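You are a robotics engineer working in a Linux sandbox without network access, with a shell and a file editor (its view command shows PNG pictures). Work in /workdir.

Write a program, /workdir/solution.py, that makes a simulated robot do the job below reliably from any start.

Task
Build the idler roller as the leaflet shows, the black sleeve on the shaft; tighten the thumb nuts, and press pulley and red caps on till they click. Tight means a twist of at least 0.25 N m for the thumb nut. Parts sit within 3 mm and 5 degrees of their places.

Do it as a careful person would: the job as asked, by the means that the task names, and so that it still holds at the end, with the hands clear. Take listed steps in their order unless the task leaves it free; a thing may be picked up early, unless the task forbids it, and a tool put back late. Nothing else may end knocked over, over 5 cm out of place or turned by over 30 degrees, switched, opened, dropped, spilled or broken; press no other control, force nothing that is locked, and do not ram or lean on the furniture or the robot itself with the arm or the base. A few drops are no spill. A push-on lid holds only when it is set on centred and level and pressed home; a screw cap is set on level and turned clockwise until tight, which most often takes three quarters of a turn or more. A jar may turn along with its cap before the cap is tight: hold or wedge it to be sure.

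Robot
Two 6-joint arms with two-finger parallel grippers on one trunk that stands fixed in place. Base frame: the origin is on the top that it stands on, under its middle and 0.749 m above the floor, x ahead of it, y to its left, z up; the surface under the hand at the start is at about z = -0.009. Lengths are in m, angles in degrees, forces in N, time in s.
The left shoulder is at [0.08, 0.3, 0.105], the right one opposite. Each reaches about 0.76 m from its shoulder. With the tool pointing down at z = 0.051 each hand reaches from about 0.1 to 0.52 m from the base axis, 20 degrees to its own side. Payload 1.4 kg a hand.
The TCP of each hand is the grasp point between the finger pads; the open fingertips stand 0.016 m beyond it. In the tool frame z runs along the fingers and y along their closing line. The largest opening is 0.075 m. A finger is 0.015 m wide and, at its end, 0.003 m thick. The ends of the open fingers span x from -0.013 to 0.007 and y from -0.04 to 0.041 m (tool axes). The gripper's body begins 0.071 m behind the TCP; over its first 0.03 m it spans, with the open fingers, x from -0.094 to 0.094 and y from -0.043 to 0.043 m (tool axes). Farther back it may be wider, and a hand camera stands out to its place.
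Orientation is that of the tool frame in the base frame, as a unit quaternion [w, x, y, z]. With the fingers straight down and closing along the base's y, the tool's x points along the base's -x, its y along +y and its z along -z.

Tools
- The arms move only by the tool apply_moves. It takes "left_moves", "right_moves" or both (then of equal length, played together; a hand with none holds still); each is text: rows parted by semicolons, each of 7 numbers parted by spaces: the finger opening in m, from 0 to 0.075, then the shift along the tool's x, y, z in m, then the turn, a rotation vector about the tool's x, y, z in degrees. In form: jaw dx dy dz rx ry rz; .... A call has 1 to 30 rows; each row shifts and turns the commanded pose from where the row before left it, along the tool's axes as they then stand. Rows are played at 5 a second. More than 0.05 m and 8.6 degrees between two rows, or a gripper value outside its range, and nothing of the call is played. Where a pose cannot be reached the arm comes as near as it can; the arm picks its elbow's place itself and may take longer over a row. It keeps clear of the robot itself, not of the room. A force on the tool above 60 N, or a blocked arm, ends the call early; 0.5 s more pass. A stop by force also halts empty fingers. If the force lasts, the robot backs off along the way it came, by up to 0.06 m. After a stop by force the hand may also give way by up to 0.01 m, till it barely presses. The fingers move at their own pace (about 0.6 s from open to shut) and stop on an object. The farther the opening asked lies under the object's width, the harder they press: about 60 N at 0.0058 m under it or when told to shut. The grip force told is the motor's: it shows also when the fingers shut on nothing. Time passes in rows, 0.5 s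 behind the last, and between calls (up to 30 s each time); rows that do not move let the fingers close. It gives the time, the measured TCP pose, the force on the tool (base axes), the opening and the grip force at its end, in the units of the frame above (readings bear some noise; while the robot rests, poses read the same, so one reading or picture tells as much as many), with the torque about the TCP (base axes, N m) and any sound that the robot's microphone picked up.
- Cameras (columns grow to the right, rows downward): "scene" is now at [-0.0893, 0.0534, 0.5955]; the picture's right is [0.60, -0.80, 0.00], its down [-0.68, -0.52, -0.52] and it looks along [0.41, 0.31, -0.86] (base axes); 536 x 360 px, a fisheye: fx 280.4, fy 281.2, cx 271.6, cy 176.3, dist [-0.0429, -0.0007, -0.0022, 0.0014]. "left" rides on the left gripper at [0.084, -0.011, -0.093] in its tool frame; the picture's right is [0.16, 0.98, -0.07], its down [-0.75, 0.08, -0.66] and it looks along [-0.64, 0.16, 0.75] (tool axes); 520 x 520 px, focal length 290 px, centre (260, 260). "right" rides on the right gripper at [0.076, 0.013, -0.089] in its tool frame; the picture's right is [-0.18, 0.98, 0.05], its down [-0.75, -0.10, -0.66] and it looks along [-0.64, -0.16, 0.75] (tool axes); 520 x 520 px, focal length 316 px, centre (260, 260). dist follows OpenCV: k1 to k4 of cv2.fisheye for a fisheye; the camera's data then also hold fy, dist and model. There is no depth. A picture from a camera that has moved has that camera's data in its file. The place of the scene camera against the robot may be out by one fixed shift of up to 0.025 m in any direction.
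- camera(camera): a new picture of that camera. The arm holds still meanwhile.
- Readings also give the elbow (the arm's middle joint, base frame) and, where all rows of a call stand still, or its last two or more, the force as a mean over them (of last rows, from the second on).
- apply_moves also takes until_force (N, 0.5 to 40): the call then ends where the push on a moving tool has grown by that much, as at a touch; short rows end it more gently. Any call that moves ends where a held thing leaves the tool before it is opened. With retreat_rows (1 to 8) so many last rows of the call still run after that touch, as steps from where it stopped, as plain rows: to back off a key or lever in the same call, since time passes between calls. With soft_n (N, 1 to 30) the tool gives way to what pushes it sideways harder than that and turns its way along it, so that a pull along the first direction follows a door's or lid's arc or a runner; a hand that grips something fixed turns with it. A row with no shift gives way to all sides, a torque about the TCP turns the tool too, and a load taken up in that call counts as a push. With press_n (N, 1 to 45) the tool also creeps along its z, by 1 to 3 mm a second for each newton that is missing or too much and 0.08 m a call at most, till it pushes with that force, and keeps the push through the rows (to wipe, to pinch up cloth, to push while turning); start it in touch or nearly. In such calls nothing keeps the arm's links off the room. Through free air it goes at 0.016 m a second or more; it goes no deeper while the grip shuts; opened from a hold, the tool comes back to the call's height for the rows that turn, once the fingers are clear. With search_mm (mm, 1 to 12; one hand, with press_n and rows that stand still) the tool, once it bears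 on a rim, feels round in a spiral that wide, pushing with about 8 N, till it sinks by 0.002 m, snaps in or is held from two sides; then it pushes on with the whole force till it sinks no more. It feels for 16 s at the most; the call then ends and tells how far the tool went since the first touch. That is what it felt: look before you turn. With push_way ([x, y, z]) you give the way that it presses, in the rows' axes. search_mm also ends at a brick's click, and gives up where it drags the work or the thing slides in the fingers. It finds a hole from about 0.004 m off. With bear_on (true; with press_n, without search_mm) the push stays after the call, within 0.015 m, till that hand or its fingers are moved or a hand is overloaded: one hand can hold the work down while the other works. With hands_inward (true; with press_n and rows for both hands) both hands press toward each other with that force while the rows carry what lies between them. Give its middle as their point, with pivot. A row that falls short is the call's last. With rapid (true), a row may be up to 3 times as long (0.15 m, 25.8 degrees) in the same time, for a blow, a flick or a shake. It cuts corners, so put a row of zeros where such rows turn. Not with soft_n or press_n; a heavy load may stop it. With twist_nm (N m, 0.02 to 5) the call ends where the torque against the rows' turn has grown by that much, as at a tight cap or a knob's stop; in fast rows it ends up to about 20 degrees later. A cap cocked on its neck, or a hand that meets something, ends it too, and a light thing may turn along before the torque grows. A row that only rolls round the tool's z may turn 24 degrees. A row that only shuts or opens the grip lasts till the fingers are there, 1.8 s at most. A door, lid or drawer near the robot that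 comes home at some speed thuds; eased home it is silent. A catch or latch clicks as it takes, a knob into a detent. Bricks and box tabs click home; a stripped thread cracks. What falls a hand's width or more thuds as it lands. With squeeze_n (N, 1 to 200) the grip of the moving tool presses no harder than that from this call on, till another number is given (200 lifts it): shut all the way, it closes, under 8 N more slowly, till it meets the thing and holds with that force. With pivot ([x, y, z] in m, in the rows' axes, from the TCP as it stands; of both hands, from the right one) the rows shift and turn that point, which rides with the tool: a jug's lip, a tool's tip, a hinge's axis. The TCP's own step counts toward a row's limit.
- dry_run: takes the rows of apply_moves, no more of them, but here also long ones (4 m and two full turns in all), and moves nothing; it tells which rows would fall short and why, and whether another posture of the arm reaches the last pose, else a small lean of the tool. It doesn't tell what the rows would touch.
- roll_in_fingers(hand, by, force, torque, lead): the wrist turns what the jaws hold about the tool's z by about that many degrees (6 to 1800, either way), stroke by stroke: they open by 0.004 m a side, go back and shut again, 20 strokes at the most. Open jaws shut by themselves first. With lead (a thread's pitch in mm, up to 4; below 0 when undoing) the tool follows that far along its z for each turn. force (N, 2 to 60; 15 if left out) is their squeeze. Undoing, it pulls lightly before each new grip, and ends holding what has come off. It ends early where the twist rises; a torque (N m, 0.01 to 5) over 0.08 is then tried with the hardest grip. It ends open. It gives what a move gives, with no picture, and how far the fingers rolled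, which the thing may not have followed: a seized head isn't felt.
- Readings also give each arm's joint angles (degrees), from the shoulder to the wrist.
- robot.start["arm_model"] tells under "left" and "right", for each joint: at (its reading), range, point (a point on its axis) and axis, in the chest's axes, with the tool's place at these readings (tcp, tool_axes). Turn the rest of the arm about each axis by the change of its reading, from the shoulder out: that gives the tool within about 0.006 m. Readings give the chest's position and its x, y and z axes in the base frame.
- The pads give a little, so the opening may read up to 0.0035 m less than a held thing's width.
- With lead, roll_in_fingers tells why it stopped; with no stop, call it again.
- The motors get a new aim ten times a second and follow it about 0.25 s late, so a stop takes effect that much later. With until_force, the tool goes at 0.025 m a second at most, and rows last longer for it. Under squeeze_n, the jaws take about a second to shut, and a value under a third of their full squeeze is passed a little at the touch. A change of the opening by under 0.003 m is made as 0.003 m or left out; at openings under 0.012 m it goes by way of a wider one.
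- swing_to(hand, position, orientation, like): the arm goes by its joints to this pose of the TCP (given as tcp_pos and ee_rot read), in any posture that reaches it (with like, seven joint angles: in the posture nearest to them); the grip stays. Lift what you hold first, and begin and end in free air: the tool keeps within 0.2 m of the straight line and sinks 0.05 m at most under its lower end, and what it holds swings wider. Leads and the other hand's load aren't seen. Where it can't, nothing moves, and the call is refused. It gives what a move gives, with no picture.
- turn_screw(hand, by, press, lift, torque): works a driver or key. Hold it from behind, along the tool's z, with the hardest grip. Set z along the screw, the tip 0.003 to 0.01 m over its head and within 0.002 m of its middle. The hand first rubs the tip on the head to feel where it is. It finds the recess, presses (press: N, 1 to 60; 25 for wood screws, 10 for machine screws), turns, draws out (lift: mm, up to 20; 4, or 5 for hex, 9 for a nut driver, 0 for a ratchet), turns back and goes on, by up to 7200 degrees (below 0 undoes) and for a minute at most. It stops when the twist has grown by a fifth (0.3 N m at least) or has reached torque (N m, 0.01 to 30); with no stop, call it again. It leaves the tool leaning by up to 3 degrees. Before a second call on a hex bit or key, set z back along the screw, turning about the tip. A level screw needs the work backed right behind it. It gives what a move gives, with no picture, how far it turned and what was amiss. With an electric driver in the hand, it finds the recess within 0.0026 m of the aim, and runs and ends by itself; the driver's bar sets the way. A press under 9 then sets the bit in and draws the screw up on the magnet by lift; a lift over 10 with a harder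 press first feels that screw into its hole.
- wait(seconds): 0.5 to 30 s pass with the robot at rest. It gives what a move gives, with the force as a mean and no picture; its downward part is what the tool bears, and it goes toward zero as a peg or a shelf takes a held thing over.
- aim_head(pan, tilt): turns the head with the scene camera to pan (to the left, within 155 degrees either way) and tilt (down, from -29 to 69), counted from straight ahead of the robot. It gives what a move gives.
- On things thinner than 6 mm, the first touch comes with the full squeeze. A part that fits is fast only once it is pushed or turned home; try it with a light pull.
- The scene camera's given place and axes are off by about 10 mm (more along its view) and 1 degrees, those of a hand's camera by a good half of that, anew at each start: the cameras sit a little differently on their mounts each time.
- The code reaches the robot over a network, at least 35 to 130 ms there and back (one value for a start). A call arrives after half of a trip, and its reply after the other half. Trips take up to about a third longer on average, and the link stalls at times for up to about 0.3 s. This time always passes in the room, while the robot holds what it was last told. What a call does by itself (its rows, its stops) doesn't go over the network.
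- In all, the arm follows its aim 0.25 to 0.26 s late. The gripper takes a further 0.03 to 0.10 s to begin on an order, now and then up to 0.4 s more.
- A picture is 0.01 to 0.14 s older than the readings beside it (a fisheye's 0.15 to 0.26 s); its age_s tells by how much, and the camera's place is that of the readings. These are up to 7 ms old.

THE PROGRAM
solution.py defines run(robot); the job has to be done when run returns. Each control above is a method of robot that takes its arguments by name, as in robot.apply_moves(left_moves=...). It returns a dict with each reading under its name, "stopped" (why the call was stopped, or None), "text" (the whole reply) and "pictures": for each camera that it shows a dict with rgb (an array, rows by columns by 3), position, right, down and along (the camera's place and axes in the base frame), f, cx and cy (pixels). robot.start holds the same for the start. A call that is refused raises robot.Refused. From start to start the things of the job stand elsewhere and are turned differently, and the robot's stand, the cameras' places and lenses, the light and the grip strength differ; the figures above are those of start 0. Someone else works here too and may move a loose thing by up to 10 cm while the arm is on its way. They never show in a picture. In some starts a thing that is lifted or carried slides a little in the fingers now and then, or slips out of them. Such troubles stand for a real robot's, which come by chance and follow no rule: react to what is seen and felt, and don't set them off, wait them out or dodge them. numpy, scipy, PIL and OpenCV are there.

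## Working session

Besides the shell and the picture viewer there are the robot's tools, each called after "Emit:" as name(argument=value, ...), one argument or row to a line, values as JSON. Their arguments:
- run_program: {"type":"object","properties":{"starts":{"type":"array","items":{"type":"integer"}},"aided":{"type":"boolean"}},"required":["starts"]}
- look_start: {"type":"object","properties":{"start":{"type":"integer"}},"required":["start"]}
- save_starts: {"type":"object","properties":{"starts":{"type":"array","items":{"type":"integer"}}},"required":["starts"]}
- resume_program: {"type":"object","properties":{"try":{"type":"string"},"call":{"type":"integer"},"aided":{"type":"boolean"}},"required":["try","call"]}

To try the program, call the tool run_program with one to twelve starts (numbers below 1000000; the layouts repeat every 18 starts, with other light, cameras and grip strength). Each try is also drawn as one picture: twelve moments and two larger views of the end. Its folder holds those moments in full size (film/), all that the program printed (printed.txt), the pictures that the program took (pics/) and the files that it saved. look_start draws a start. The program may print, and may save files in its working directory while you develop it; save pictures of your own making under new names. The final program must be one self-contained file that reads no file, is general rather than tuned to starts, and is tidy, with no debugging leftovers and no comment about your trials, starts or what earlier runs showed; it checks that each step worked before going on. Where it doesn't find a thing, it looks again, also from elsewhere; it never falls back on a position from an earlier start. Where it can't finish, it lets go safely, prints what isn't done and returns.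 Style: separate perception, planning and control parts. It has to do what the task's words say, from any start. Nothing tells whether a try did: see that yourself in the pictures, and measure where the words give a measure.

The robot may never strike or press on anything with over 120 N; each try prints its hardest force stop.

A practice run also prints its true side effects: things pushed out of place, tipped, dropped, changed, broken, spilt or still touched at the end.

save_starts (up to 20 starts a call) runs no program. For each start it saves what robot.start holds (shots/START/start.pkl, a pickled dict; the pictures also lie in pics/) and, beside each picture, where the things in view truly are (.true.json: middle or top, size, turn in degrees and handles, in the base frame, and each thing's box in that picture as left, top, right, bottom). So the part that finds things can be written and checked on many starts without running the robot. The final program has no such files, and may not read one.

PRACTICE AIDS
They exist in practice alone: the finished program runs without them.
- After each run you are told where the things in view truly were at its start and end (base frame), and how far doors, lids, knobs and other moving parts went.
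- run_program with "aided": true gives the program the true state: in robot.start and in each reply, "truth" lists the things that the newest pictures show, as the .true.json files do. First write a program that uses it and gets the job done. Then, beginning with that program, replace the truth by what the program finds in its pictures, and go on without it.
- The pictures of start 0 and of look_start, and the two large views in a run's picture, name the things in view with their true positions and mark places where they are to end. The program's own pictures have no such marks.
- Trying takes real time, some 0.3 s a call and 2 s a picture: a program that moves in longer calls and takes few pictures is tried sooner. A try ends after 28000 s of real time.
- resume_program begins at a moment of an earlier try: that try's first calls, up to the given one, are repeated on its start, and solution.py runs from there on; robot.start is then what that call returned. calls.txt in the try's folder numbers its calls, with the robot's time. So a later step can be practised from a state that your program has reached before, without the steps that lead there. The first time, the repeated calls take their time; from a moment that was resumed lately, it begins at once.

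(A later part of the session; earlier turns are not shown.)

```bash
cd /workdir && cat src/d_*.py
```

```text
# ======================================================================================
# Perception: pictures and the fitting of shapes to their edges
# ======================================================================================

# Bounds of log(red / green) and log(blue / green) in a white-balanced picture.
COLOURS = {
    "green": (-9, -0.18, -0.6, 0.04),
    "blue": (-9, -0.12, 0.18, 9),
    "red": (0.5, 9, -1.4, 0.7),
    "bronze": (0.15, 0.8, -9, -0.22),
    "yellow": (0.05, 0.55, -9, -0.35),
    "grey": (-0.2, 0.3, -0.35, 0.2),
}
# Shares of the usual support that will do for a thing, by how surely it is there.
DOUBTFUL, LIKELY, FAINT, DIM, EXPECTED = 1.12, 0.85, 0.78, 0.68, 0.6


def camera_frame(data):
    u, _, v = np.linalg.svd(np.array([data["right"], data["down"], data["along"]]).T)
    return pose(np.array(data["position"]) * 1000, u @ v)


class Picture:
    """A pinhole picture, its camera's pose, and the (shape, pose) pairs that block its view."""

    def __init__(self, rgb, focal, centre, camera, white=(1, 1, 1), blockers=()):
        self.rgb, self.focal, self.centre = rgb, focal, np.array(centre) - 0.5
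        self.camera, self.white, self.blockers = camera, np.float32(white), list(blockers)
        self.size = np.array(rgb.shape[1::-1])
        channels = cv2.cvtColor(rgb, cv2.COLOR_RGB2YCrCb) * np.float32([1, 1.5, 1.5])
        self.features = cv2.GaussianBlur(channels, (0, 0), 0.6)
        self.cache = {}

    @property
    def eye(self):
        return self.camera[:3, 3]

    def project(self, points):
        local = (points - self.eye) @ self.camera[:3, :3]
        return local[..., :2] / np.maximum(local[..., 2:], 1e-3) * self.focal + self.centre

    def on_level(self, pixels, height):
        """Where the pixels' rays meet a level plane; far away for rays that miss it."""
        flat = (np.asarray(pixels, float) - self.centre) / self.focal
        rays = flat @ self.camera[:3, :2].T + self.camera[:3, 2]
        return self.eye + rays * (height - self.eye[2]) / np.minimum(rays[..., 2:], -1e-3)

    def frames(self, points, margin=4):
        pixels = self.project(points)
        return np.all((pixels > margin) & (pixels < self.size - 1 - margin), -1)

    def shows(self, points, blockers=()):
        shown = self.frames(points)
        for shape, frame in [*self.blockers, *blockers]:
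            local = inv(frame)
            shown[shown] = ~shape.hides(apply(local, self.eye), apply(local, points[shown]), -0.8)
        return shown

    def sample(self, image, points):
        x, y = np.clip(np.round(self.project(points)), 0, self.size - 1).astype(int).T
        return image[y, x]

    def colour(self, name):
        if name not in self.cache:
            light = np.log(cv2.GaussianBlur(self.rgb / self.white, (0, 0), 1.0) + 4)
            red, blue = light[..., 0] - light[..., 1], light[..., 2] - light[..., 1]
            a, b, c, d = COLOURS[name]
            self.cache[name] = np.float32((red > a) & (red < b) & (blue > c) & (blue < d))
        return self.cache[name]

    def directions(self, shrink):
        """Edge directions as vectors of the doubled angle, in the shrunk picture."""
        if shrink not in self.cache:
            small = cv2.GaussianBlur(shrunk(self.features, shrink), (0, 0), 0.8)
            gx, gy = (cv2.Sobel(small, cv2.CV_32F, k, 1 - k) / 8 for k in (1, 0))
            xx, yy, xy = (gx * gx).sum(2), (gy * gy).sum(2), (gx * gy).sum(2)
            around = cv2.GaussianBlur(xx + yy, (0, 0), 2.0)
            self.cache[shrink] = np.dstack([xx - yy, 2 * xy]) / (xx + yy + 5 + 0.2 * around)[..., None]
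        return self.cache[shrink]

    def agreement(self, pixels, normals, shrink):
        """For each row of pixels, how well the edges there run across the normals."""
        grid = np.float32((pixels + 0.5) / shrink - 0.5)
        seen = cv2.remap(self.directions(shrink), grid, None, cv2.INTER_LINEAR)
        return np.sum(seen * doubled(normals), 2).mean(1)

    def edges_across(self, pixels, normals, reach):
        """Offsets and strengths of the edges found along each normal."""
        steps = np.arange(-reach - 1.5, reach + 1.6, 0.5)
        profile = 0
        for aside in (-1.5, 0, 1.5):
            starts = pixels + aside * normals[:, ::-1] * [-1, 1]
            grid = np.float32(starts[:, None] + steps[:, None] * normals[:, None])
            profile = profile + cv2.remap(self.features, grid, None, cv2.INTER_CUBIC,
                                          borderMode=cv2.BORDER_REPLICATE) / 3
        slope = norm(profile[:, 2:] - profile[:, :-2])
        a, b, c = slope[:, :-2], slope[:, 1:-1], slope[:, 2:]
        peak = (b > a) & (b >= c)
        return steps[2:-2] + 0.25 * peak * (a - c) / np.minimum(a - 2 * b + c, -1e-6), b * peak

    def contour(self, shape, frame, blockers=()):
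        """Indices of the shape's contour points that show, and their share of all."""
        index = shape.contour(apply(inv(frame), self.eye))
        shown = index[self.shows(apply(frame, shape.points[index]), blockers)]
        return shown, shape.lengths[shown].sum() / max(shape.lengths[index].sum(), 1e-9)

    def trace(self, shape, index, frame):
        """Base-frame places, pixels and picture normals of contour points."""
        points = apply(frame, shape.points[index])
        pixels = self.project(points)
        along = unit(self.project(points + 0.1 * shape.tangents[index] @ frame[:3, :3].T) - pixels)
        return points, pixels, along[:, ::-1] * [1, -1]

    def sensitivity(self, points, normals):
        """Pixels along each normal for a millimetre of each point's shift."""
        local = (points - self.eye) @ self.camera[:3, :3]
        depth = -np.sum(normals * local[:, :2], 1) / local[:, 2]
        return np.c_[normals, depth] * self.focal / local[:, 2:] @ self.camera[:3, :3].T


def shrunk(image, shrink):
    return cv2.resize(image, None, fx=1 / shrink, fy=1 / shrink, interpolation=cv2.INTER_AREA)


def doubled(normals):
    a, b = np.moveaxis(normals, -1, 0)
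    return np.float32(np.stack([a * a - b * b, 2 * a * b], -1))


def spread(shift, tilt, axes=np.eye(3)):
    """Covariance of a pose from its deviations along and about the given axes."""
    sigmas = np.r_[np.broadcast_to(shift, 3), np.broadcast_to(tilt, 3)]
    both = np.kron(np.eye(2), axes[:3, :3])
    return both @ np.diag(sigmas**2.0) @ both.T


def difference(a, b):
    return np.r_[a[:3, 3] - b[:3, 3], rotvec(a @ inv(b))]


def moved(frame, change):
    return shifted(turned(frame, change[3:]), change[:3])


def lever(frame, about):
    """How a pose changes with another one to which it is fixed."""
    result = np.eye(6)
    result[:3, 3:] = np.radians(np.cross(np.eye(3), frame[:3, 3] - about[:3, 3])).T
    return result


@dataclass
class Fit:
    pose: np.ndarray
    covariance: np.ndarray
    support: float = 0.0    # share of the visible contour that lies on edges
    shown: float = 0.0      # share of the contour that is visible


def match_edges(offsets, strengths, width):
    """Each point's mean offset to the edges near it, and how sure that is."""
    weights = (strengths**2 / (strengths**2 + 16) * np.sqrt(np.minimum(strengths, 40) / 10)
               * np.exp(-0.5 * (offsets / width)**2))
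    total = weights.sum(1)
    return (weights * offsets).sum(1) / (total + 1e-9), total / (total + 0.08)


def refine(picture, shape, start, prior, covariance, blockers=(), widths=(3, 2, 1.3, 0.9, 0.7)):
    """The pose near start at which the shape's contour lies on the picture's edges."""
    frame, stiffness = start, np.linalg.inv(covariance)
    for stage, width in enumerate(widths):
        if stage % 2 == 0:
            index, shown = picture.contour(shape, frame, blockers)
        if len(index) < 10:
            return Fit(prior, covariance)
        _, origins, across = picture.trace(shape, index, frame)
        offsets, strengths = picture.edges_across(origins, across, np.ceil(2.5 * width + 1))
        for _ in range(4):
            points, pixels, normals = picture.trace(shape, index, frame)
            gone = np.sum((pixels - origins) * across, 1)
            misses, sure = match_edges(offsets - gone[:, None], strengths, width)
            slopes = picture.sensitivity(points, normals)
            slopes = np.c_[slopes, np.radians(np.cross(points - frame[:3, 3], slopes))]
            if shape.round:
                slopes[:, 3:] -= np.outer(slopes[:, 3:] @ frame[:3, 2], frame[:3, 2])
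            weighted = slopes.T * sure * shape.weights[index] / (2 * width)**2
            information = weighted @ slopes + stiffness
            frame = moved(frame, np.linalg.solve(
                information, weighted @ misses + stiffness @ difference(prior, frame)))
    seen = unit(cv2.remap(picture.directions(1), np.float32(pixels[None]), None, cv2.INTER_LINEAR)[0])
    parallel = np.sum(seen * doubled(normals), 1) > 0.6
    support = np.average(sure * parallel, weights=shape.weights[index] + 1e-9)
    return Fit(frame, np.linalg.inv(information), support, shown)


def slide(picture, kind, frame, reach, shrink, index=None):
    """Best match within reach (shrunk pixels) of the pose: its score and its shift in pixels."""
    key = (shrink, kind.colour, reach)
    if key not in picture.cache:
        layers = [*np.moveaxis(picture.directions(shrink), 2, 0),
                  shrunk(picture.colour(kind.colour), shrink)]
        picture.cache[key] = [sliding_window_view(np.pad(layer, 2 * reach + 1), (2 * reach + 1,) * 2)
                              for layer in layers]
    cosines, sines, colour = picture.cache[key]

    def windows(layer, pixels):
        cells = np.round((pixels + 0.5) / shrink + reach + 0.5)
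        x, y = np.clip(cells, 0, np.array(layer.shape[1::-1]) - 1).astype(int).T
        return layer[y, x].reshape(len(x), -1)

    if index is None:
        index = kind.shape.coarse_contour(apply(inv(frame), picture.eye))
    _, pixels, normals = picture.trace(kind.shape, index, frame)
    cosine, sine = doubled(normals).T
    scores = cosine @ windows(cosines, pixels) + sine @ windows(sines, pixels)
    scores = scores / len(index) + 0.5 * windows(colour, picture.project(apply(frame, kind.core))).mean(0)
    row, column = divmod(scores.argmax(), 2 * reach + 1)
    return scores.max(), (np.array([column, row]) - reach) * shrink


def track(picture, kind, prior, covariance, reach, blockers=()):
    """Finds a thing again within about reach (mm) of where it is believed to be."""
    index, _ = picture.contour(kind.shape, prior, blockers)
    if len(index) < 10:
        return Fit(prior, covariance)
    size = apply(inv(picture.camera) @ prior, kind.shape.points[index].mean(0))[2] / picture.focal
    shrink = 1 if reach < 16 * size else 2
    _, shift = slide(picture, kind, prior, int(reach / size / shrink) + 1, shrink,
                     index[::len(index) // 250 + 1])
    start = shifted(prior, picture.camera[:3, :2] @ shift * size)
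    return refine(picture, kind.shape, start, prior, covariance, blockers)


# ======================================================================================
# Perception: finding things in a picture
# ======================================================================================

def surroundings(picture, shape, frame, distance=4.0):
    """Pixels on a ring a little outside the shape's outline."""
    hull = cv2.convexHull(np.float32(picture.project(apply(frame, shape.points[::3]))))[:, 0]
    ring = np.vstack([hull, hull[:1]])
    along = np.r_[0, np.cumsum(norm(np.diff(ring, axis=0)))]
    at = np.linspace(0, along[-1], 48, endpoint=False)
    ring = np.c_[np.interp(at, along, ring[:, 0]), np.interp(at, along, ring[:, 1])]
    normals = np.array([normal for _, _, normal, _ in polygon_sides(ring)])
    ring += normals * max(3.0, distance * picture.focal / norm(frame[:3, 3] - picture.eye))
    x, y = np.clip(np.round(ring), 0, picture.size - 1).astype(int).T
    return y, x


def looks_like(picture, kind, frame, blockers=()):
    """Whether the inside of the outline has the colour of that kind of part."""
    core = apply(frame, kind.core)
    core = core[picture.shows(core, blockers)]
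    return len(core) < 3 or picture.sample(picture.colour(kind.colour), core).mean() > 0.4


def supported(kind, fit, leniency):
    """Whether enough of the contour lies on edges; a nut on its side shows ridges rather than an outline."""
    return fit.support > leniency * kind.support * (0.8 if kind is NUT and abs(fit.pose[2, 2]) < 0.7 else 1)


def plausible(picture, kind, fit, blockers=(), leniency=1.0):
    return (supported(kind, fit, leniency) and fit.shown > (0.05 if kind in (BED, SHAFT) else 0.15)
            and (kind.colour == "grey" or leniency == EXPECTED or looks_like(picture, kind, fit.pose, blockers)))


def knurled(picture, frame):
    """Whether the side of a nut's head shows its ridges."""
    facing = bearing(apply(inv(frame), picture.eye))
    side = np.array([heading(facing + aside) * 12.4 + Z * 15 for aside in np.arange(-52, 53, 7.5)])
    light = picture.sample(picture.features[..., 0], apply(frame, side * NUT.shape.scale))
    return np.median(abs(np.diff(light, 2))) > 0.12 * light.mean()


def gleams(picture, frame):
    """Whether a bright streak runs along a shaft."""
    axis, across = apply(frame, np.outer(range(-70, 71, 7), Z)), unit(np.cross(frame[:3, 2], frame[:3, 3] - picture.eye))
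    light = np.array([np.median(picture.sample(picture.features[..., 0], axis + across * aside)) for aside in np.arange(-10, 10.1, 0.5)])
    flanks = np.maximum(np.minimum.accumulate(light), np.minimum.accumulate(light[::-1])[::-1])
    return (light - flanks).max() > 0.2 * light.mean()


def stands_out(picture, kind, fit):
    """Whether the outline parts a thing from its surroundings, unlike a patch of something else."""
    frame, light = fit.pose, picture.features[..., 0]
    ring = surroundings(picture, kind.shape, frame)
    if kind.colour != "grey":
        return picture.colour(kind.colour)[ring].mean() < 0.35 or (kind is CAP and supported(kind, fit, DOUBTFUL))
    if kind is SHAFT:
        return gleams(picture, frame)
    if kind is NUT:
        face = frame @ pose(Z * NUT.shape.high[2] * (frame[2, 2] > 0))
        hole, rim = (np.median(picture.sample(light, apply(face, [heading(a) * radius for a in range(0, 360, 30)])))
                     for radius in (2, 5.3))
        return knurled(picture, frame) if abs(frame[2, 2]) < 0.7 else hole < 0.85 * max(rim, 0.7 * np.median(light[ring]))
    inside, outside = picture.sample(picture.features, apply(frame, kind.core)), np.median(picture.features[ring], 0)
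    dark = np.percentile(inside[:, 0], 25) < 0.6 * np.percentile(light, 90)
    return dark and np.median(norm((inside - outside) * [1, 2, 2])) > 0.25 * outside[0]


WIDE_SEARCH = (4, 3, 2, 1.3, 0.9, 0.7)


def detect(picture, kind, floor, rests, where=lambda point: True, blockers=(), height_doubt=5, leniency=1.0):
    """All things of a kind that lie on the floor height in one of the rests, best first."""
    shape, reach = kind.shape, 14

    def shrink_at(point):
        return max(1, round(2 * shape.radius * picture.focal / norm(point - picture.eye) / 60))

    def best_of(rest, yaws, point, shrink, cells):
        frames = [kind.lying(rest, yaw, np.r_[point[:2], floor]) for yaw in yaws]
        results = [slide(picture, kind, frame, cells, shrink) for frame in frames]
        best = int(np.argmax([score for score, _ in results]))
        score, shift = results[best]
        return score, yaws[best], picture.on_level(picture.project(point) + shift, point[2])

    def worth_trying(pixel, point, shrink):
        size = reach + 0.5 * shape.radius * picture.focal / norm(point - picture.eye) / shrink
        (x0, y0), (x1, y1) = np.maximum(pixel / shrink + [[-size], [size]], 0).astype(int)
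        edges = norm(picture.directions(shrink)[y0:y1, x0:x1]) > 0.4
        colour = picture.colour(kind.colour)[y0 * shrink:y1 * shrink, x0 * shrink:x1 * shrink]
        return edges.sum() > 25 and colour.sum() > (shape.radius * picture.focal / norm(point - picture.eye))**2 / 8

    found = []
    for rest in rests:
        height = apply(kind.lying(rest, 0, Z * floor), shape.middle)[2]
        step = 10 if shape.radius > 40 else 20
        upright = kind.round and abs(rot(rest)[2, 2]) > 0.9
        yaws = [0] if upright else range(0, 360 if kind in (SHAFT, NUT, RED_CAP) or rest[1] else 180, step)
        leads, row = [], 10
        while row < picture.size[1]:
            shrink = shrink_at(picture.on_level([picture.centre[0], row], height))
            pixels = np.array([(x, row) for x in range(10, picture.size[0], 2 * reach * shrink - 3)])
            points = picture.on_level(pixels, height)
            leads += [best_of(rest, yaws, point, shrink, reach)
                      for pixel, point, shown in zip(pixels, points, picture.shows(points, blockers))
                      if shown and where(point) and worth_trying(pixel, point, shrink)]
            row += 2 * reach * shrink - 3
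        tried = []
        for score, yaw, point in sorted(leads, key=lambda lead: -lead[0]):
            if score < 0.5 or len(tried) > kind.count + 3:
                break
            if any(norm(point - other) < 12 for other in tried):
                continue
            tried.append(point)
            for share in (1, 0.5, 0.25):
                near = [yaw + step * share * k + flip for k in (0, -1, 1)
                        for flip in ((0, 180) if kind is SHAFT else (0,))]
                shrink = max(1, round(shrink_at(point) * max(share, 0.5)))
                _, yaw, point = best_of(rest, near[:1] if upright else near, point, shrink, 7)
            start = kind.lying(rest, yaw, np.r_[point[:2], floor])
            doubt = spread((15, 15, height_doubt), (2, 2, 15))
            if kind is SHELL and start[2, 1] < -0.5:
                doubt = doubt + spread(0, (0, 0, 15), start)
            starts = [start, kind.reversed(start)] if kind is SHAFT else [start]
            fit = max((refine(picture, shape, each, each, doubt, blockers, WIDE_SEARCH) for each in starts),
                      key=lambda fit: fit.support)
            if (supported(kind, fit, leniency) and fit.shown > 0.75 and stands_out(picture, kind, fit)
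                    and looks_like(picture, kind, fit.pose, blockers)):
                found.append(fit)
    kept = []
    for fit in sorted(found, key=lambda fit: -fit.support):
        if not any(overlap(kind, fit.pose, kind, other.pose) for other in kept):
            kept.append(fit)
    return kept


def reconcile(views, kind, guesses):
    """The fit that suits some views best, each a picture and its blockers; the thing lies about as guessed, or the other way round."""
    model = SHAFT_ENDS.resize(kind.shape.scale) if kind is SHAFT else kind

    def fitted(guess):
        fits = [Fit(guess, spread(5, 8))]
        for picture, blockers in views * 2:
            fits.append(track(picture, model, fits[-1].pose, fits[-1].covariance + spread(1.5, 1), 6, blockers))
        supports, shown = np.array([(fit.support, fit.shown) for fit in fits[-len(views):]]).T
        return Fit(fits[-1].pose, fits[-1].covariance, supports @ shown / max(shown.sum(), 0.5 * len(views)), shown.mean())

    guesses = guesses + [kind.reversed(guess) for guess in guesses if kind not in (SLEEVE, PULLEY)]
    best = max((fitted(guess @ pose(Z * slid)) for guess in guesses for slid in ((0, 8, -8) if kind is SHAFT else (0,))),
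               key=lambda fit: fit.support)
    middle = apply(best.pose, kind.shape.middle)
    turns = [heading(yaw) * 22 for yaw in range(0, 360, 45)] + [Z * yaw for yaw in (15, -15, 30, -30)]
    rival = max((fitted(turned(best.pose, each, middle)) for each in turns), key=lambda fit: fit.support)
    return rival if rival.support > best.support + 0.04 else best


def overlap(kind, frame, other, other_frame, slack=3.0):
    """Whether two things would take up the same room."""
    core = apply(inv(other_frame) @ frame, kind.core)
    return np.mean(other.shape.distance(core) < slack) > 0.3


def find_tray(pictures, parts, table):
    """The pose and size of the tray round these points, by the straight edges of its rim."""
    middle = np.r_[parts[:, :2].mean(0), table]

    def best_rim(yaw):
        normal, along = heading(yaw), heading(yaw + 90)
        offsets = ((parts - middle) @ normal).max() + np.arange(8, 170, 1.5)
        starts = middle + offsets[:, None, None] * normal + np.arange(-100, 101, 10)[:, None] * along
        total, count = 0, 20
        for picture in pictures:
            inside = ((picture.eye - middle) @ normal < offsets)[:, None, None]
            for points in (starts + Z * TRAY_RIM - normal * np.where(inside, 0, 3),
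                           starts + inside * (Z * TRAY_FLOOR - 3 * normal)):
                pixels = picture.project(points)
                normals = unit(picture.project(points + along) - pixels)[..., ::-1] * [1, -1]
                total = total + picture.agreement(pixels, normals, 2) * points.shape[1]
                count = count + picture.frames(points).sum(1)
        scores = total / count
        return scores.max(), offsets[scores.argmax()]

    scores, offsets = np.array([best_rim(yaw) for yaw in range(360)]).T.reshape(2, 4, 90)
    yaw = scores.sum(0).argmax()
    ahead, left, behind, right = offsets[:, yaw]
    frame = pose(middle, rot(Z * yaw)) @ pose(((ahead - behind) / 2, (left - right) / 2, 0))
    return frame, (ahead + behind, left + right)


def fit_mount(side, shots):
    """The hand camera's pose in the tool frame, its colour cast and the fit's support, from views of the fingers.

    Each shot is a picture whose camera pose is the stated one in the tool frame, and the opening.
    """
    stated = shots[0][0].camera
    doubt = lever(np.eye(4), stated) @ spread((6, 3, 6), 0.4) @ lever(np.eye(4), stated).T

    def fitted(start, widths):
        fit, supports = Fit(np.eye(4), doubt), []
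        for picture, opening in shots:
            fit = refine(picture, hand_shape(side, opening), start, fit.pose, fit.covariance, widths=widths)
            start = fit.pose
            supports.append(fit.support)
        return np.mean(supports), fit.pose

    shifts = np.mgrid[-21:22:1.5, -21:22:1.5, -12:13:1.5].reshape(3, 29, -1)[[1, 2, 0]].transpose(1, 2, 0)
    scores = 0
    for picture, opening in shots:
        shape = hand_shape(side, opening)
        index = shape.contour(picture.eye)
        points, _, normals = picture.trace(shape, index[shape.weights[index] > 0.5][::4], np.eye(4))
        scores = scores + np.array([picture.agreement(picture.project(points + level[:, None]), normals, 4)
                                    for level in shifts])
    starts = [pose(shifts[level, scores[level].argmax()]) for level in np.argsort(-scores.max(1))[:7]]
    _, best = max((fitted(start, (3, 1.5, 1)) for start in starts), key=lambda each: each[0])
    support, hand = fitted(best, (1.5, 0.9))
    white = np.mean([picture.sample(picture.rgb, apply(hand, list(itertools.product(
        range(-18, 3, 2), (opening / 2 + 1, -opening / 2 - 1), range(-35, -12, 2))))) for picture, opening in shots], (0, 1))
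    return inv(hand) @ stated, np.float32(white / white[1]), support


def head_picture(data):
    """The fisheye's picture as a pinhole camera that looks straight down would take it."""
    fisheye = camera_frame(data)
    camera = pose(fisheye[:3, 3], np.array([-Y, -X, -Z]).T)
    focal, centre, size = 260.0, (560.5, 700.5), (1120, 700)
    pixels = np.dstack(np.meshgrid(np.arange(size[0]), np.arange(size[1]))) + 0.5
    rays = np.dstack([(pixels - centre) / focal, np.ones(size[::-1])]) @ camera[:3, :3].T @ fisheye[:3, :3]
    theta = np.arctan2(norm(rays[..., :2]), rays[..., 2])
    radius = theta * np.polyval([*data["dist"][::-1], 1], theta**2)
    source = unit(rays[..., :2]) * radius[..., None] * [data["f"], data["fy"]] + [data["cx"], data["cy"]]
    rgb = cv2.remap(data["rgb"], np.float32(source - 0.5), None, cv2.INTER_CUBIC)
    picture = Picture(rgb, focal, centre, camera)
    bench = np.array([(x, y, 0.0) for x in range(60, 420, 10) for y in range(-450, 451, 10)])
    colours = picture.sample(cv2.blur(rgb, (3, 3)), bench) + 1.0
    colours = colours[colours[:, 1] > np.median(colours[:, 1])]
    # The bench may be greenish itself, so a little more green than it has must count.
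    picture.white = np.float32(np.median(colours / colours[:, 1:2], 0) * [1.1, 1, 1.02])
    return picture


def find_leaflet(picture, bed):
    """The pose of the card that stands behind the bed, by the outline of its face."""
    half, depth, height = LEAFLET_SIZE
    corners = np.array([(-half, -depth, 0), (half, -depth, 0), (half, 0, height), (-half, 0, height)])
    sides = np.roll(corners, -1, 0) - corners
    points = np.vstack([corners + share * sides for share in np.linspace(0.03, 0.97, 16)])
    tangents = np.tile(unit(sides), (16, 1))
    places = apply(bed, list(itertools.product(range(-220, 221, 7), range(170, 420, 6), [0])))
    best = (-1, None)
    for yaw in np.arange(-40, 41, 2.0):
        axes = rot(Z * yaw) @ bed[:3, :3]
        pixels, ahead = (picture.project(places[:, None] + p @ axes.T) for p in (points, points + tangents))
        scores = picture.agreement(pixels, unit(ahead - pixels)[..., ::-1] * [1, -1], 3)
        best = max(best, (scores.max(), pose(places[scores.argmax()], axes)), key=lambda b: b[0])
    return best
```

```bash
cd /workdir && cat src/e_*.py
```

```text
# ======================================================================================
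# Perception: what is believed about the arms and the things
# ======================================================================================

LINK_MASSES = ((1, (0, 0, 130), 1.2), (2, (120, 0, 55), 0.9), (3, (20, 0, -65), 0.85), (5, (0, 0, -80), 0.8))
USUAL_TORQUES = np.array([0, 8, 5.5, 0, 0, 0])
SAG = np.array([0, 0.06, 0.11, 0.42, 0.94, 0])     # degrees for each N m that the readings miss
STIFFNESS = np.radians([72, 80, 72, 14, 10, 10])    # N m for each degree that a joint is off its aim


def weight_torques(side, joints):
    frames, torques = link_frames(side, joints), np.zeros(6)
    for link, point, mass in LINK_MASSES:
        rise = np.degrees(jacobian(side, joints, apply(frames[link], point))[2, :link + 1])
        torques[:link + 1] -= rise * mass * 9.81e-3
    return torques


@dataclass(eq=False)
class Thing:
    kind: Kind
    pose: np.ndarray
    place: np.ndarray | None = None     # on the bed, once it is built in
    support: float = 0.0                # of its last fit

    @property
    def middle(self):
        return apply(self.pose, self.kind.shape.middle)

    @property
    def solid(self):
        return self.kind.shape, self.pose


class Belief:
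    """A Kalman filter over the arms' errors, the kit's size, the table's height and the things' poses."""

    WOBBLE = 0.12   # error of a joint that changes as the joint turns

    def __init__(self):
        self.covariance, self.slots, self.values, self.things = np.zeros((0, 0)), {}, {}, []
        for side in SIDES:
            self.add((side, "offsets"), np.zeros(6), spread((2.5, 2, 2), (2.5, 2.5, 3)))
            self.add((side, "wobble"), np.zeros(6), spread(self.WOBBLE, self.WOBBLE))
            self.add((side, "base"), pose(arm_base(side), rot(Y * -1.2)), spread(4, (0.2, 0.4, 0.1)))
            self.add((side, "hand"), np.eye(4), spread(1.2, 0.4))
        self.add("scale", np.array([0.975]), [[0.035**2]])
        self.add("table", np.array([-5.0]), [[6.0**2]])
        self.resize()
        self.bed = Thing(BED, np.eye(4))

    @property
    def scale(self):
        return self.values["scale"][0]

    @property
    def table(self):
        return self.values["table"][0]

    def all(self, kind):
        return [thing for thing in self.things if thing.kind is kind]

    def loose(self, kinds=PARTS):
        return [thing for thing in self.things if thing.kind in kinds and thing.place is None]

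    def resize(self):
        for kind in (BED, *PARTS):
            kind.resize(self.scale)

    def add(self, key, value, covariance):
        size = len(self.covariance)
        self.slots[key], self.values[key] = slice(size, size + len(covariance)), value
        self.covariance = block_diag(self.covariance, covariance)

    def joint_errors(self, side, joints):
        return (self.values[side, "offsets"] + self.values[side, "wobble"]
                + SAG * (weight_torques(side, joints) - USUAL_TORQUES))

    def stand(self, side):
        return self.values[side, "base"] @ pose(-arm_base(side))

    def tool(self, side, joints):
        """Where the hand truly is at these joint readings."""
        return self.stand(side) @ forward(side, joints + self.joint_errors(side, joints)) @ self.values[side, "hand"]

    def rough_joints(self, side, tools):
        nominal = inv(self.stand(side)) @ tools @ inv(self.values[side, "hand"])
        return inverse(side, nominal) - self.values[side, "offsets"]

    def joints(self, side, tool):
        """The joint readings at which the hand truly is at this pose."""
        rough = self.rough_joints(side, tool)
        if np.isnan(rough).any():
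            raise Trouble("a pose is out of reach")
        return rough + self.values[side, "offsets"] - self.joint_errors(side, rough)

    def levers(self, side, joints, point):
        """The joints' torques (N m) for each newton of a force at this point of the hand."""
        stand = self.stand(side)
        slopes = jacobian(side, joints + self.joint_errors(side, joints), apply(inv(stand), point))
        return np.degrees(stand[:3, :3] @ slopes[:3]) / 1000

    def arm_moved(self, side, travel):
        slot, kept = self.slots[side, "wobble"], np.exp(-travel / 10)
        self.values[side, "wobble"] *= kept
        self.covariance[slot] *= kept[:, None]
        self.covariance[:, slot] *= kept
        self.covariance[slot, slot] += np.diag(self.WOBBLE**2 * (1 - kept**2))

    def put(self, thing, frame, doubt=spread(40, 20)):
        """Forgets where the thing was."""
        if thing not in self.slots:
            self.add(thing, None, doubt)
        if thing not in self.things:
            self.things.append(thing)
        thing.pose, thing.place, slot = frame, None, self.slots[thing]
        self.covariance[slot] = self.covariance[:, slot] = 0
        self.covariance[slot, slot] = doubt

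    def shake(self, thing, shift, yaw):
        """The thing may have slid over the table by about this much."""
        slot = self.slots[thing]
        self.covariance[slot, slot] += spread((shift, shift, 0), (0, 0, yaw))

    def mount(self, thing, place):
        """From now on the thing goes with the bed."""
        thing.pose, thing.place = self.bed.pose @ place, place

    def matrix(self, slopes):
        result = np.zeros((len(next(iter(slopes.values()))), len(self.covariance)))
        for key, slope in slopes.items():
            result[:, self.slots[key]] = slope
        return result

    def doubt(self, slopes):
        return slopes @ self.covariance @ slopes.T

    def learn(self, slopes, before, change, after=0):
        """A quantity with these slopes and the covariance before is now changed, with the one after."""
        gain = self.covariance @ slopes.T @ np.linalg.inv(before)
        self.covariance -= gain @ (before - after) @ gain.T
        self.covariance = (self.covariance + self.covariance.T) / 2
        step = gain @ change
        for key, slot in self.slots.items():
            if isinstance(key, Thing):
                key.pose = key.kind.nearest(moved(key.pose, step[slot]), key.pose)
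            elif self.values[key].ndim == 2:
                self.values[key] = moved(self.values[key], step[slot])
            else:
                self.values[key] = self.values[key] + step[slot]
        for thing in self.things:
            if thing.place is not None:
                self.mount(thing, thing.place)
        if abs(self.scale - BED.shape.scale) > 0.0004:
            self.resize()

    def constrain(self, slopes, change, noise):
        slopes = self.matrix(slopes)
        self.learn(slopes, self.doubt(slopes) + noise, change)

    def lay(self, thing, resting, height_doubt, tilt_doubt):
        """The thing has the height over the table and the tilt of this resting pose."""
        self.constrain({thing: np.eye(6)[2:5], "table": [[-1], [0], [0]]}, difference(resting, thing.pose)[2:5],
                       block_diag(height_doubt**2, tilt_doubt[3:5, 3:5]))

    def tie(self, thing, place, doubt):
        """The thing is about at this place on the bed."""
        self.put(thing, self.bed.pose @ place)
        self.constrain({thing: np.eye(6), self.bed: -lever(thing.pose, self.bed.pose)}, np.zeros(6), doubt)

    def hand_slopes(self, side, joints, frame):
        """How the place of a pose, as reckoned through this arm, depends on the arm's errors."""
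        tool, by_joints = self.tool(side, joints), jacobian(side, joints + self.values[side, "offsets"], frame[:3, 3])
        return {(side, "offsets"): -by_joints, (side, "wobble"): -by_joints,
                (side, "base"): -lever(frame, self.values[side, "base"]),
                (side, "hand"): -lever(frame, tool) @ np.kron(np.eye(2), tool[:3, :3])}

    def sight(self, side, joints, eye, thing):
        """Slopes and covariance of the pose at which a hand camera should see the thing."""
        ray = np.r_[thing.pose[:3, 3] - eye, 0, 0, 0][:, None]
        slopes = self.matrix({**self.hand_slopes(side, joints, thing.pose), thing: np.eye(6),
                              "scale": -ray / self.scale})
        return slopes, self.doubt(slopes) + ray @ ray.T * thing.kind.size_doubt**2 + spread(0.15, 12 / thing.kind.shape.radius)


class Eyes:
    """Takes pictures with the hand cameras and keeps the belief up to date."""

    def __init__(self, robot, belief):
        self.robot, self.belief, self.mounts, self.whites = robot, belief, {}, {}

    def shot(self, camera):
        return self.robot.camera(camera=camera)["pictures"][camera]

    def finger_picture(self, arm):
        """A picture with the stated camera pose in the tool frame."""
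        data = self.shot(arm.side)
        mount = inv(forward(arm.side, arm.motors)) @ camera_frame(data)
        return Picture(data["rgb"], data["f"], (data["cx"], data["cy"]), mount)

    def picture(self, arm):
        picture = self.finger_picture(arm)
        picture.white = self.whites[arm.side]
        self.locate(picture, arm)
        return picture

    def locate(self, picture, arm):
        tool = arm.tool
        picture.camera = tool @ self.mounts[arm.side]
        picture.blockers = [(hand_shape(arm.side, round(arm.width)), tool)]
        for thing, grip in arm.held.items():
            thing.pose = tool @ grip.pose

    def in_front_of(self, picture, thing):
        """The other things that may hide a part of this one."""
        def cone(other):
            return np.degrees(np.arcsin(min(1, other.kind.shape.radius / norm(other.middle - picture.eye))))

        return [other.solid for other in self.belief.things if other is not thing
                and angle(other.middle - picture.eye, thing.middle - picture.eye) < cone(other) + cone(thing)]

    def match(self, picture, thing, doubt, starts=(), leniency=LIKELY):
        """The thing's fit in the picture, if it is seen about where it is believed to be."""
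        def surprise(fit):
            change = difference(fit.pose, thing.pose)
            return change @ np.linalg.solve(doubt, change)

        blockers = self.in_front_of(picture, thing)
        across = np.cross(np.eye(3), unit(thing.middle - picture.eye))
        reach = min(45, 1.5 + 2.5 * np.sqrt(np.trace(across @ doubt[:3, :3] @ across.T)))
        fits = [refine(picture, thing.kind.shape, start, thing.pose, doubt, blockers) for start in starts]
        fit = max(fits or [track(picture, thing.kind, thing.pose, doubt, reach, blockers)],
                  key=lambda fit: fit.support - 0.004 * surprise(fit))
        return fit if surprise(fit) < 60 and plausible(picture, thing.kind, fit, blockers, leniency) else None

    def follow(self, picture, arm, thing, *starts, leniency=LIKELY):
        """Whether a thing that is not in the hand is seen; if so, the belief learns from it."""
        slopes, doubt = self.belief.sight(arm.side, arm.joints, picture.eye, thing)
        fit = self.match(picture, thing, doubt, starts, leniency)
        pushed = None if starts or thing.kind is not BED else self.pushed_bed(picture, fit.support if fit else 0)
        if pushed:
            self.belief.shake(thing, 10, 6)
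            return self.follow(picture, arm, thing, pushed.pose)
        if fit:
            thing.support = fit.support
            self.belief.learn(slopes, doubt, difference(fit.pose, thing.pose), fit.covariance)
            self.locate(picture, arm)
        return fit

    def pushed_bed(self, picture, support):
        """A clearly better fit of the bed some way off, if the one at its believed pose has only this poor support."""
        if support > 0.65:
            return None
        bed, doubt = self.belief.bed, spread((8, 8, 2), (0.5, 0.5, 3))
        blockers = self.in_front_of(picture, bed)
        best = max((track(picture, BED, turned(bed.pose, Z * yaw), doubt, 15, blockers) for yaw in range(-12, 13, 4)),
                   key=lambda fit: fit.support)
        return best if best.support > max(support, BED.support) + 0.1 and best.shown > 0.15 else None

    def better_pose(self, picture, thing, fit):
        """Another pose of a loose thing, if one matches the picture clearly better than this fit does."""
        def merit(frame, support):
            # The gleams on a shell's back are easily taken for the edges of its hollow.
            return support - 0.14 * (kind is SHELL and frame[2, 1] < -0.5)

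        kind, starts, doubt = thing.kind, [thing.pose], spread(4, (2, 2, 8))
        if kind is SHAFT:
            starts = [thing.pose @ pose(Z * slid) for slid in (0, 14, -14)]
        if kind is SHELL and abs(thing.pose[2, 2]) < 0.7:
            hollow_up = turned(thing.pose, swing(thing.pose[:3, 1], Z * np.sign(thing.pose[2, 1])), thing.middle)
            hollow_up = hollow_up if hollow_up[2, 1] < 0 else kind.reversed(hollow_up)
            starts = [kind.reversed(hollow_up)] + [turned(hollow_up, hollow_up[:3, 2] * roll, thing.middle) for roll in range(-24, 25, 12)]
        blockers = self.in_front_of(picture, thing)
        rivals = [track(picture, kind, start, doubt + spread(0, (0, 0, 8 * (merit(start, 0) < 0)), start), 8, blockers) for start in starts]
        best = max(rivals, key=lambda rival: merit(rival.pose, rival.support))
        better = not fit or merit(best.pose, best.support) > merit(fit.pose, fit.support) + 0.07
        return best.pose if better and best.shown > 0.6 and plausible(picture, kind, best, blockers) else None

    def follow_held(self, picture, arm, thing):
        """Whether a held thing is seen; if so, its pose in the fingers is corrected."""
        tool = arm.tool
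        axes = np.kron(np.eye(2), tool[:3, :3])
        doubt = axes @ arm.held[thing].covariance @ axes.T
        fit = self.match(picture, thing, doubt + spread(0.1, 0.2, tool), leniency=EXPECTED)
        sliding = doubt + spread((3, 0.3, 3), (1, 8, 1), tool)
        slid = self.match(picture, thing, sliding)
        if slid and (not fit or slid.support > fit.support + 0.03):
            fit = slid
        if not fit or fit.support < 0.72:
            blockers = self.in_front_of(picture, thing)
            swung = max((track(picture, thing.kind, turned(thing.pose, tool[:3, 1] * tilt, thing.middle), sliding, 8, blockers)
                         for tilt in range(-36, 37, 12)), key=lambda each: each.support)
            if swung.support > (fit.support if fit else 0) + 0.08 and plausible(picture, thing.kind, swung, blockers):
                fit = swung
        if fit:
            arm.held[thing] = Fit(inv(tool) @ fit.pose, axes.T @ fit.covariance @ axes)
            self.locate(picture, arm)
        return fit
```

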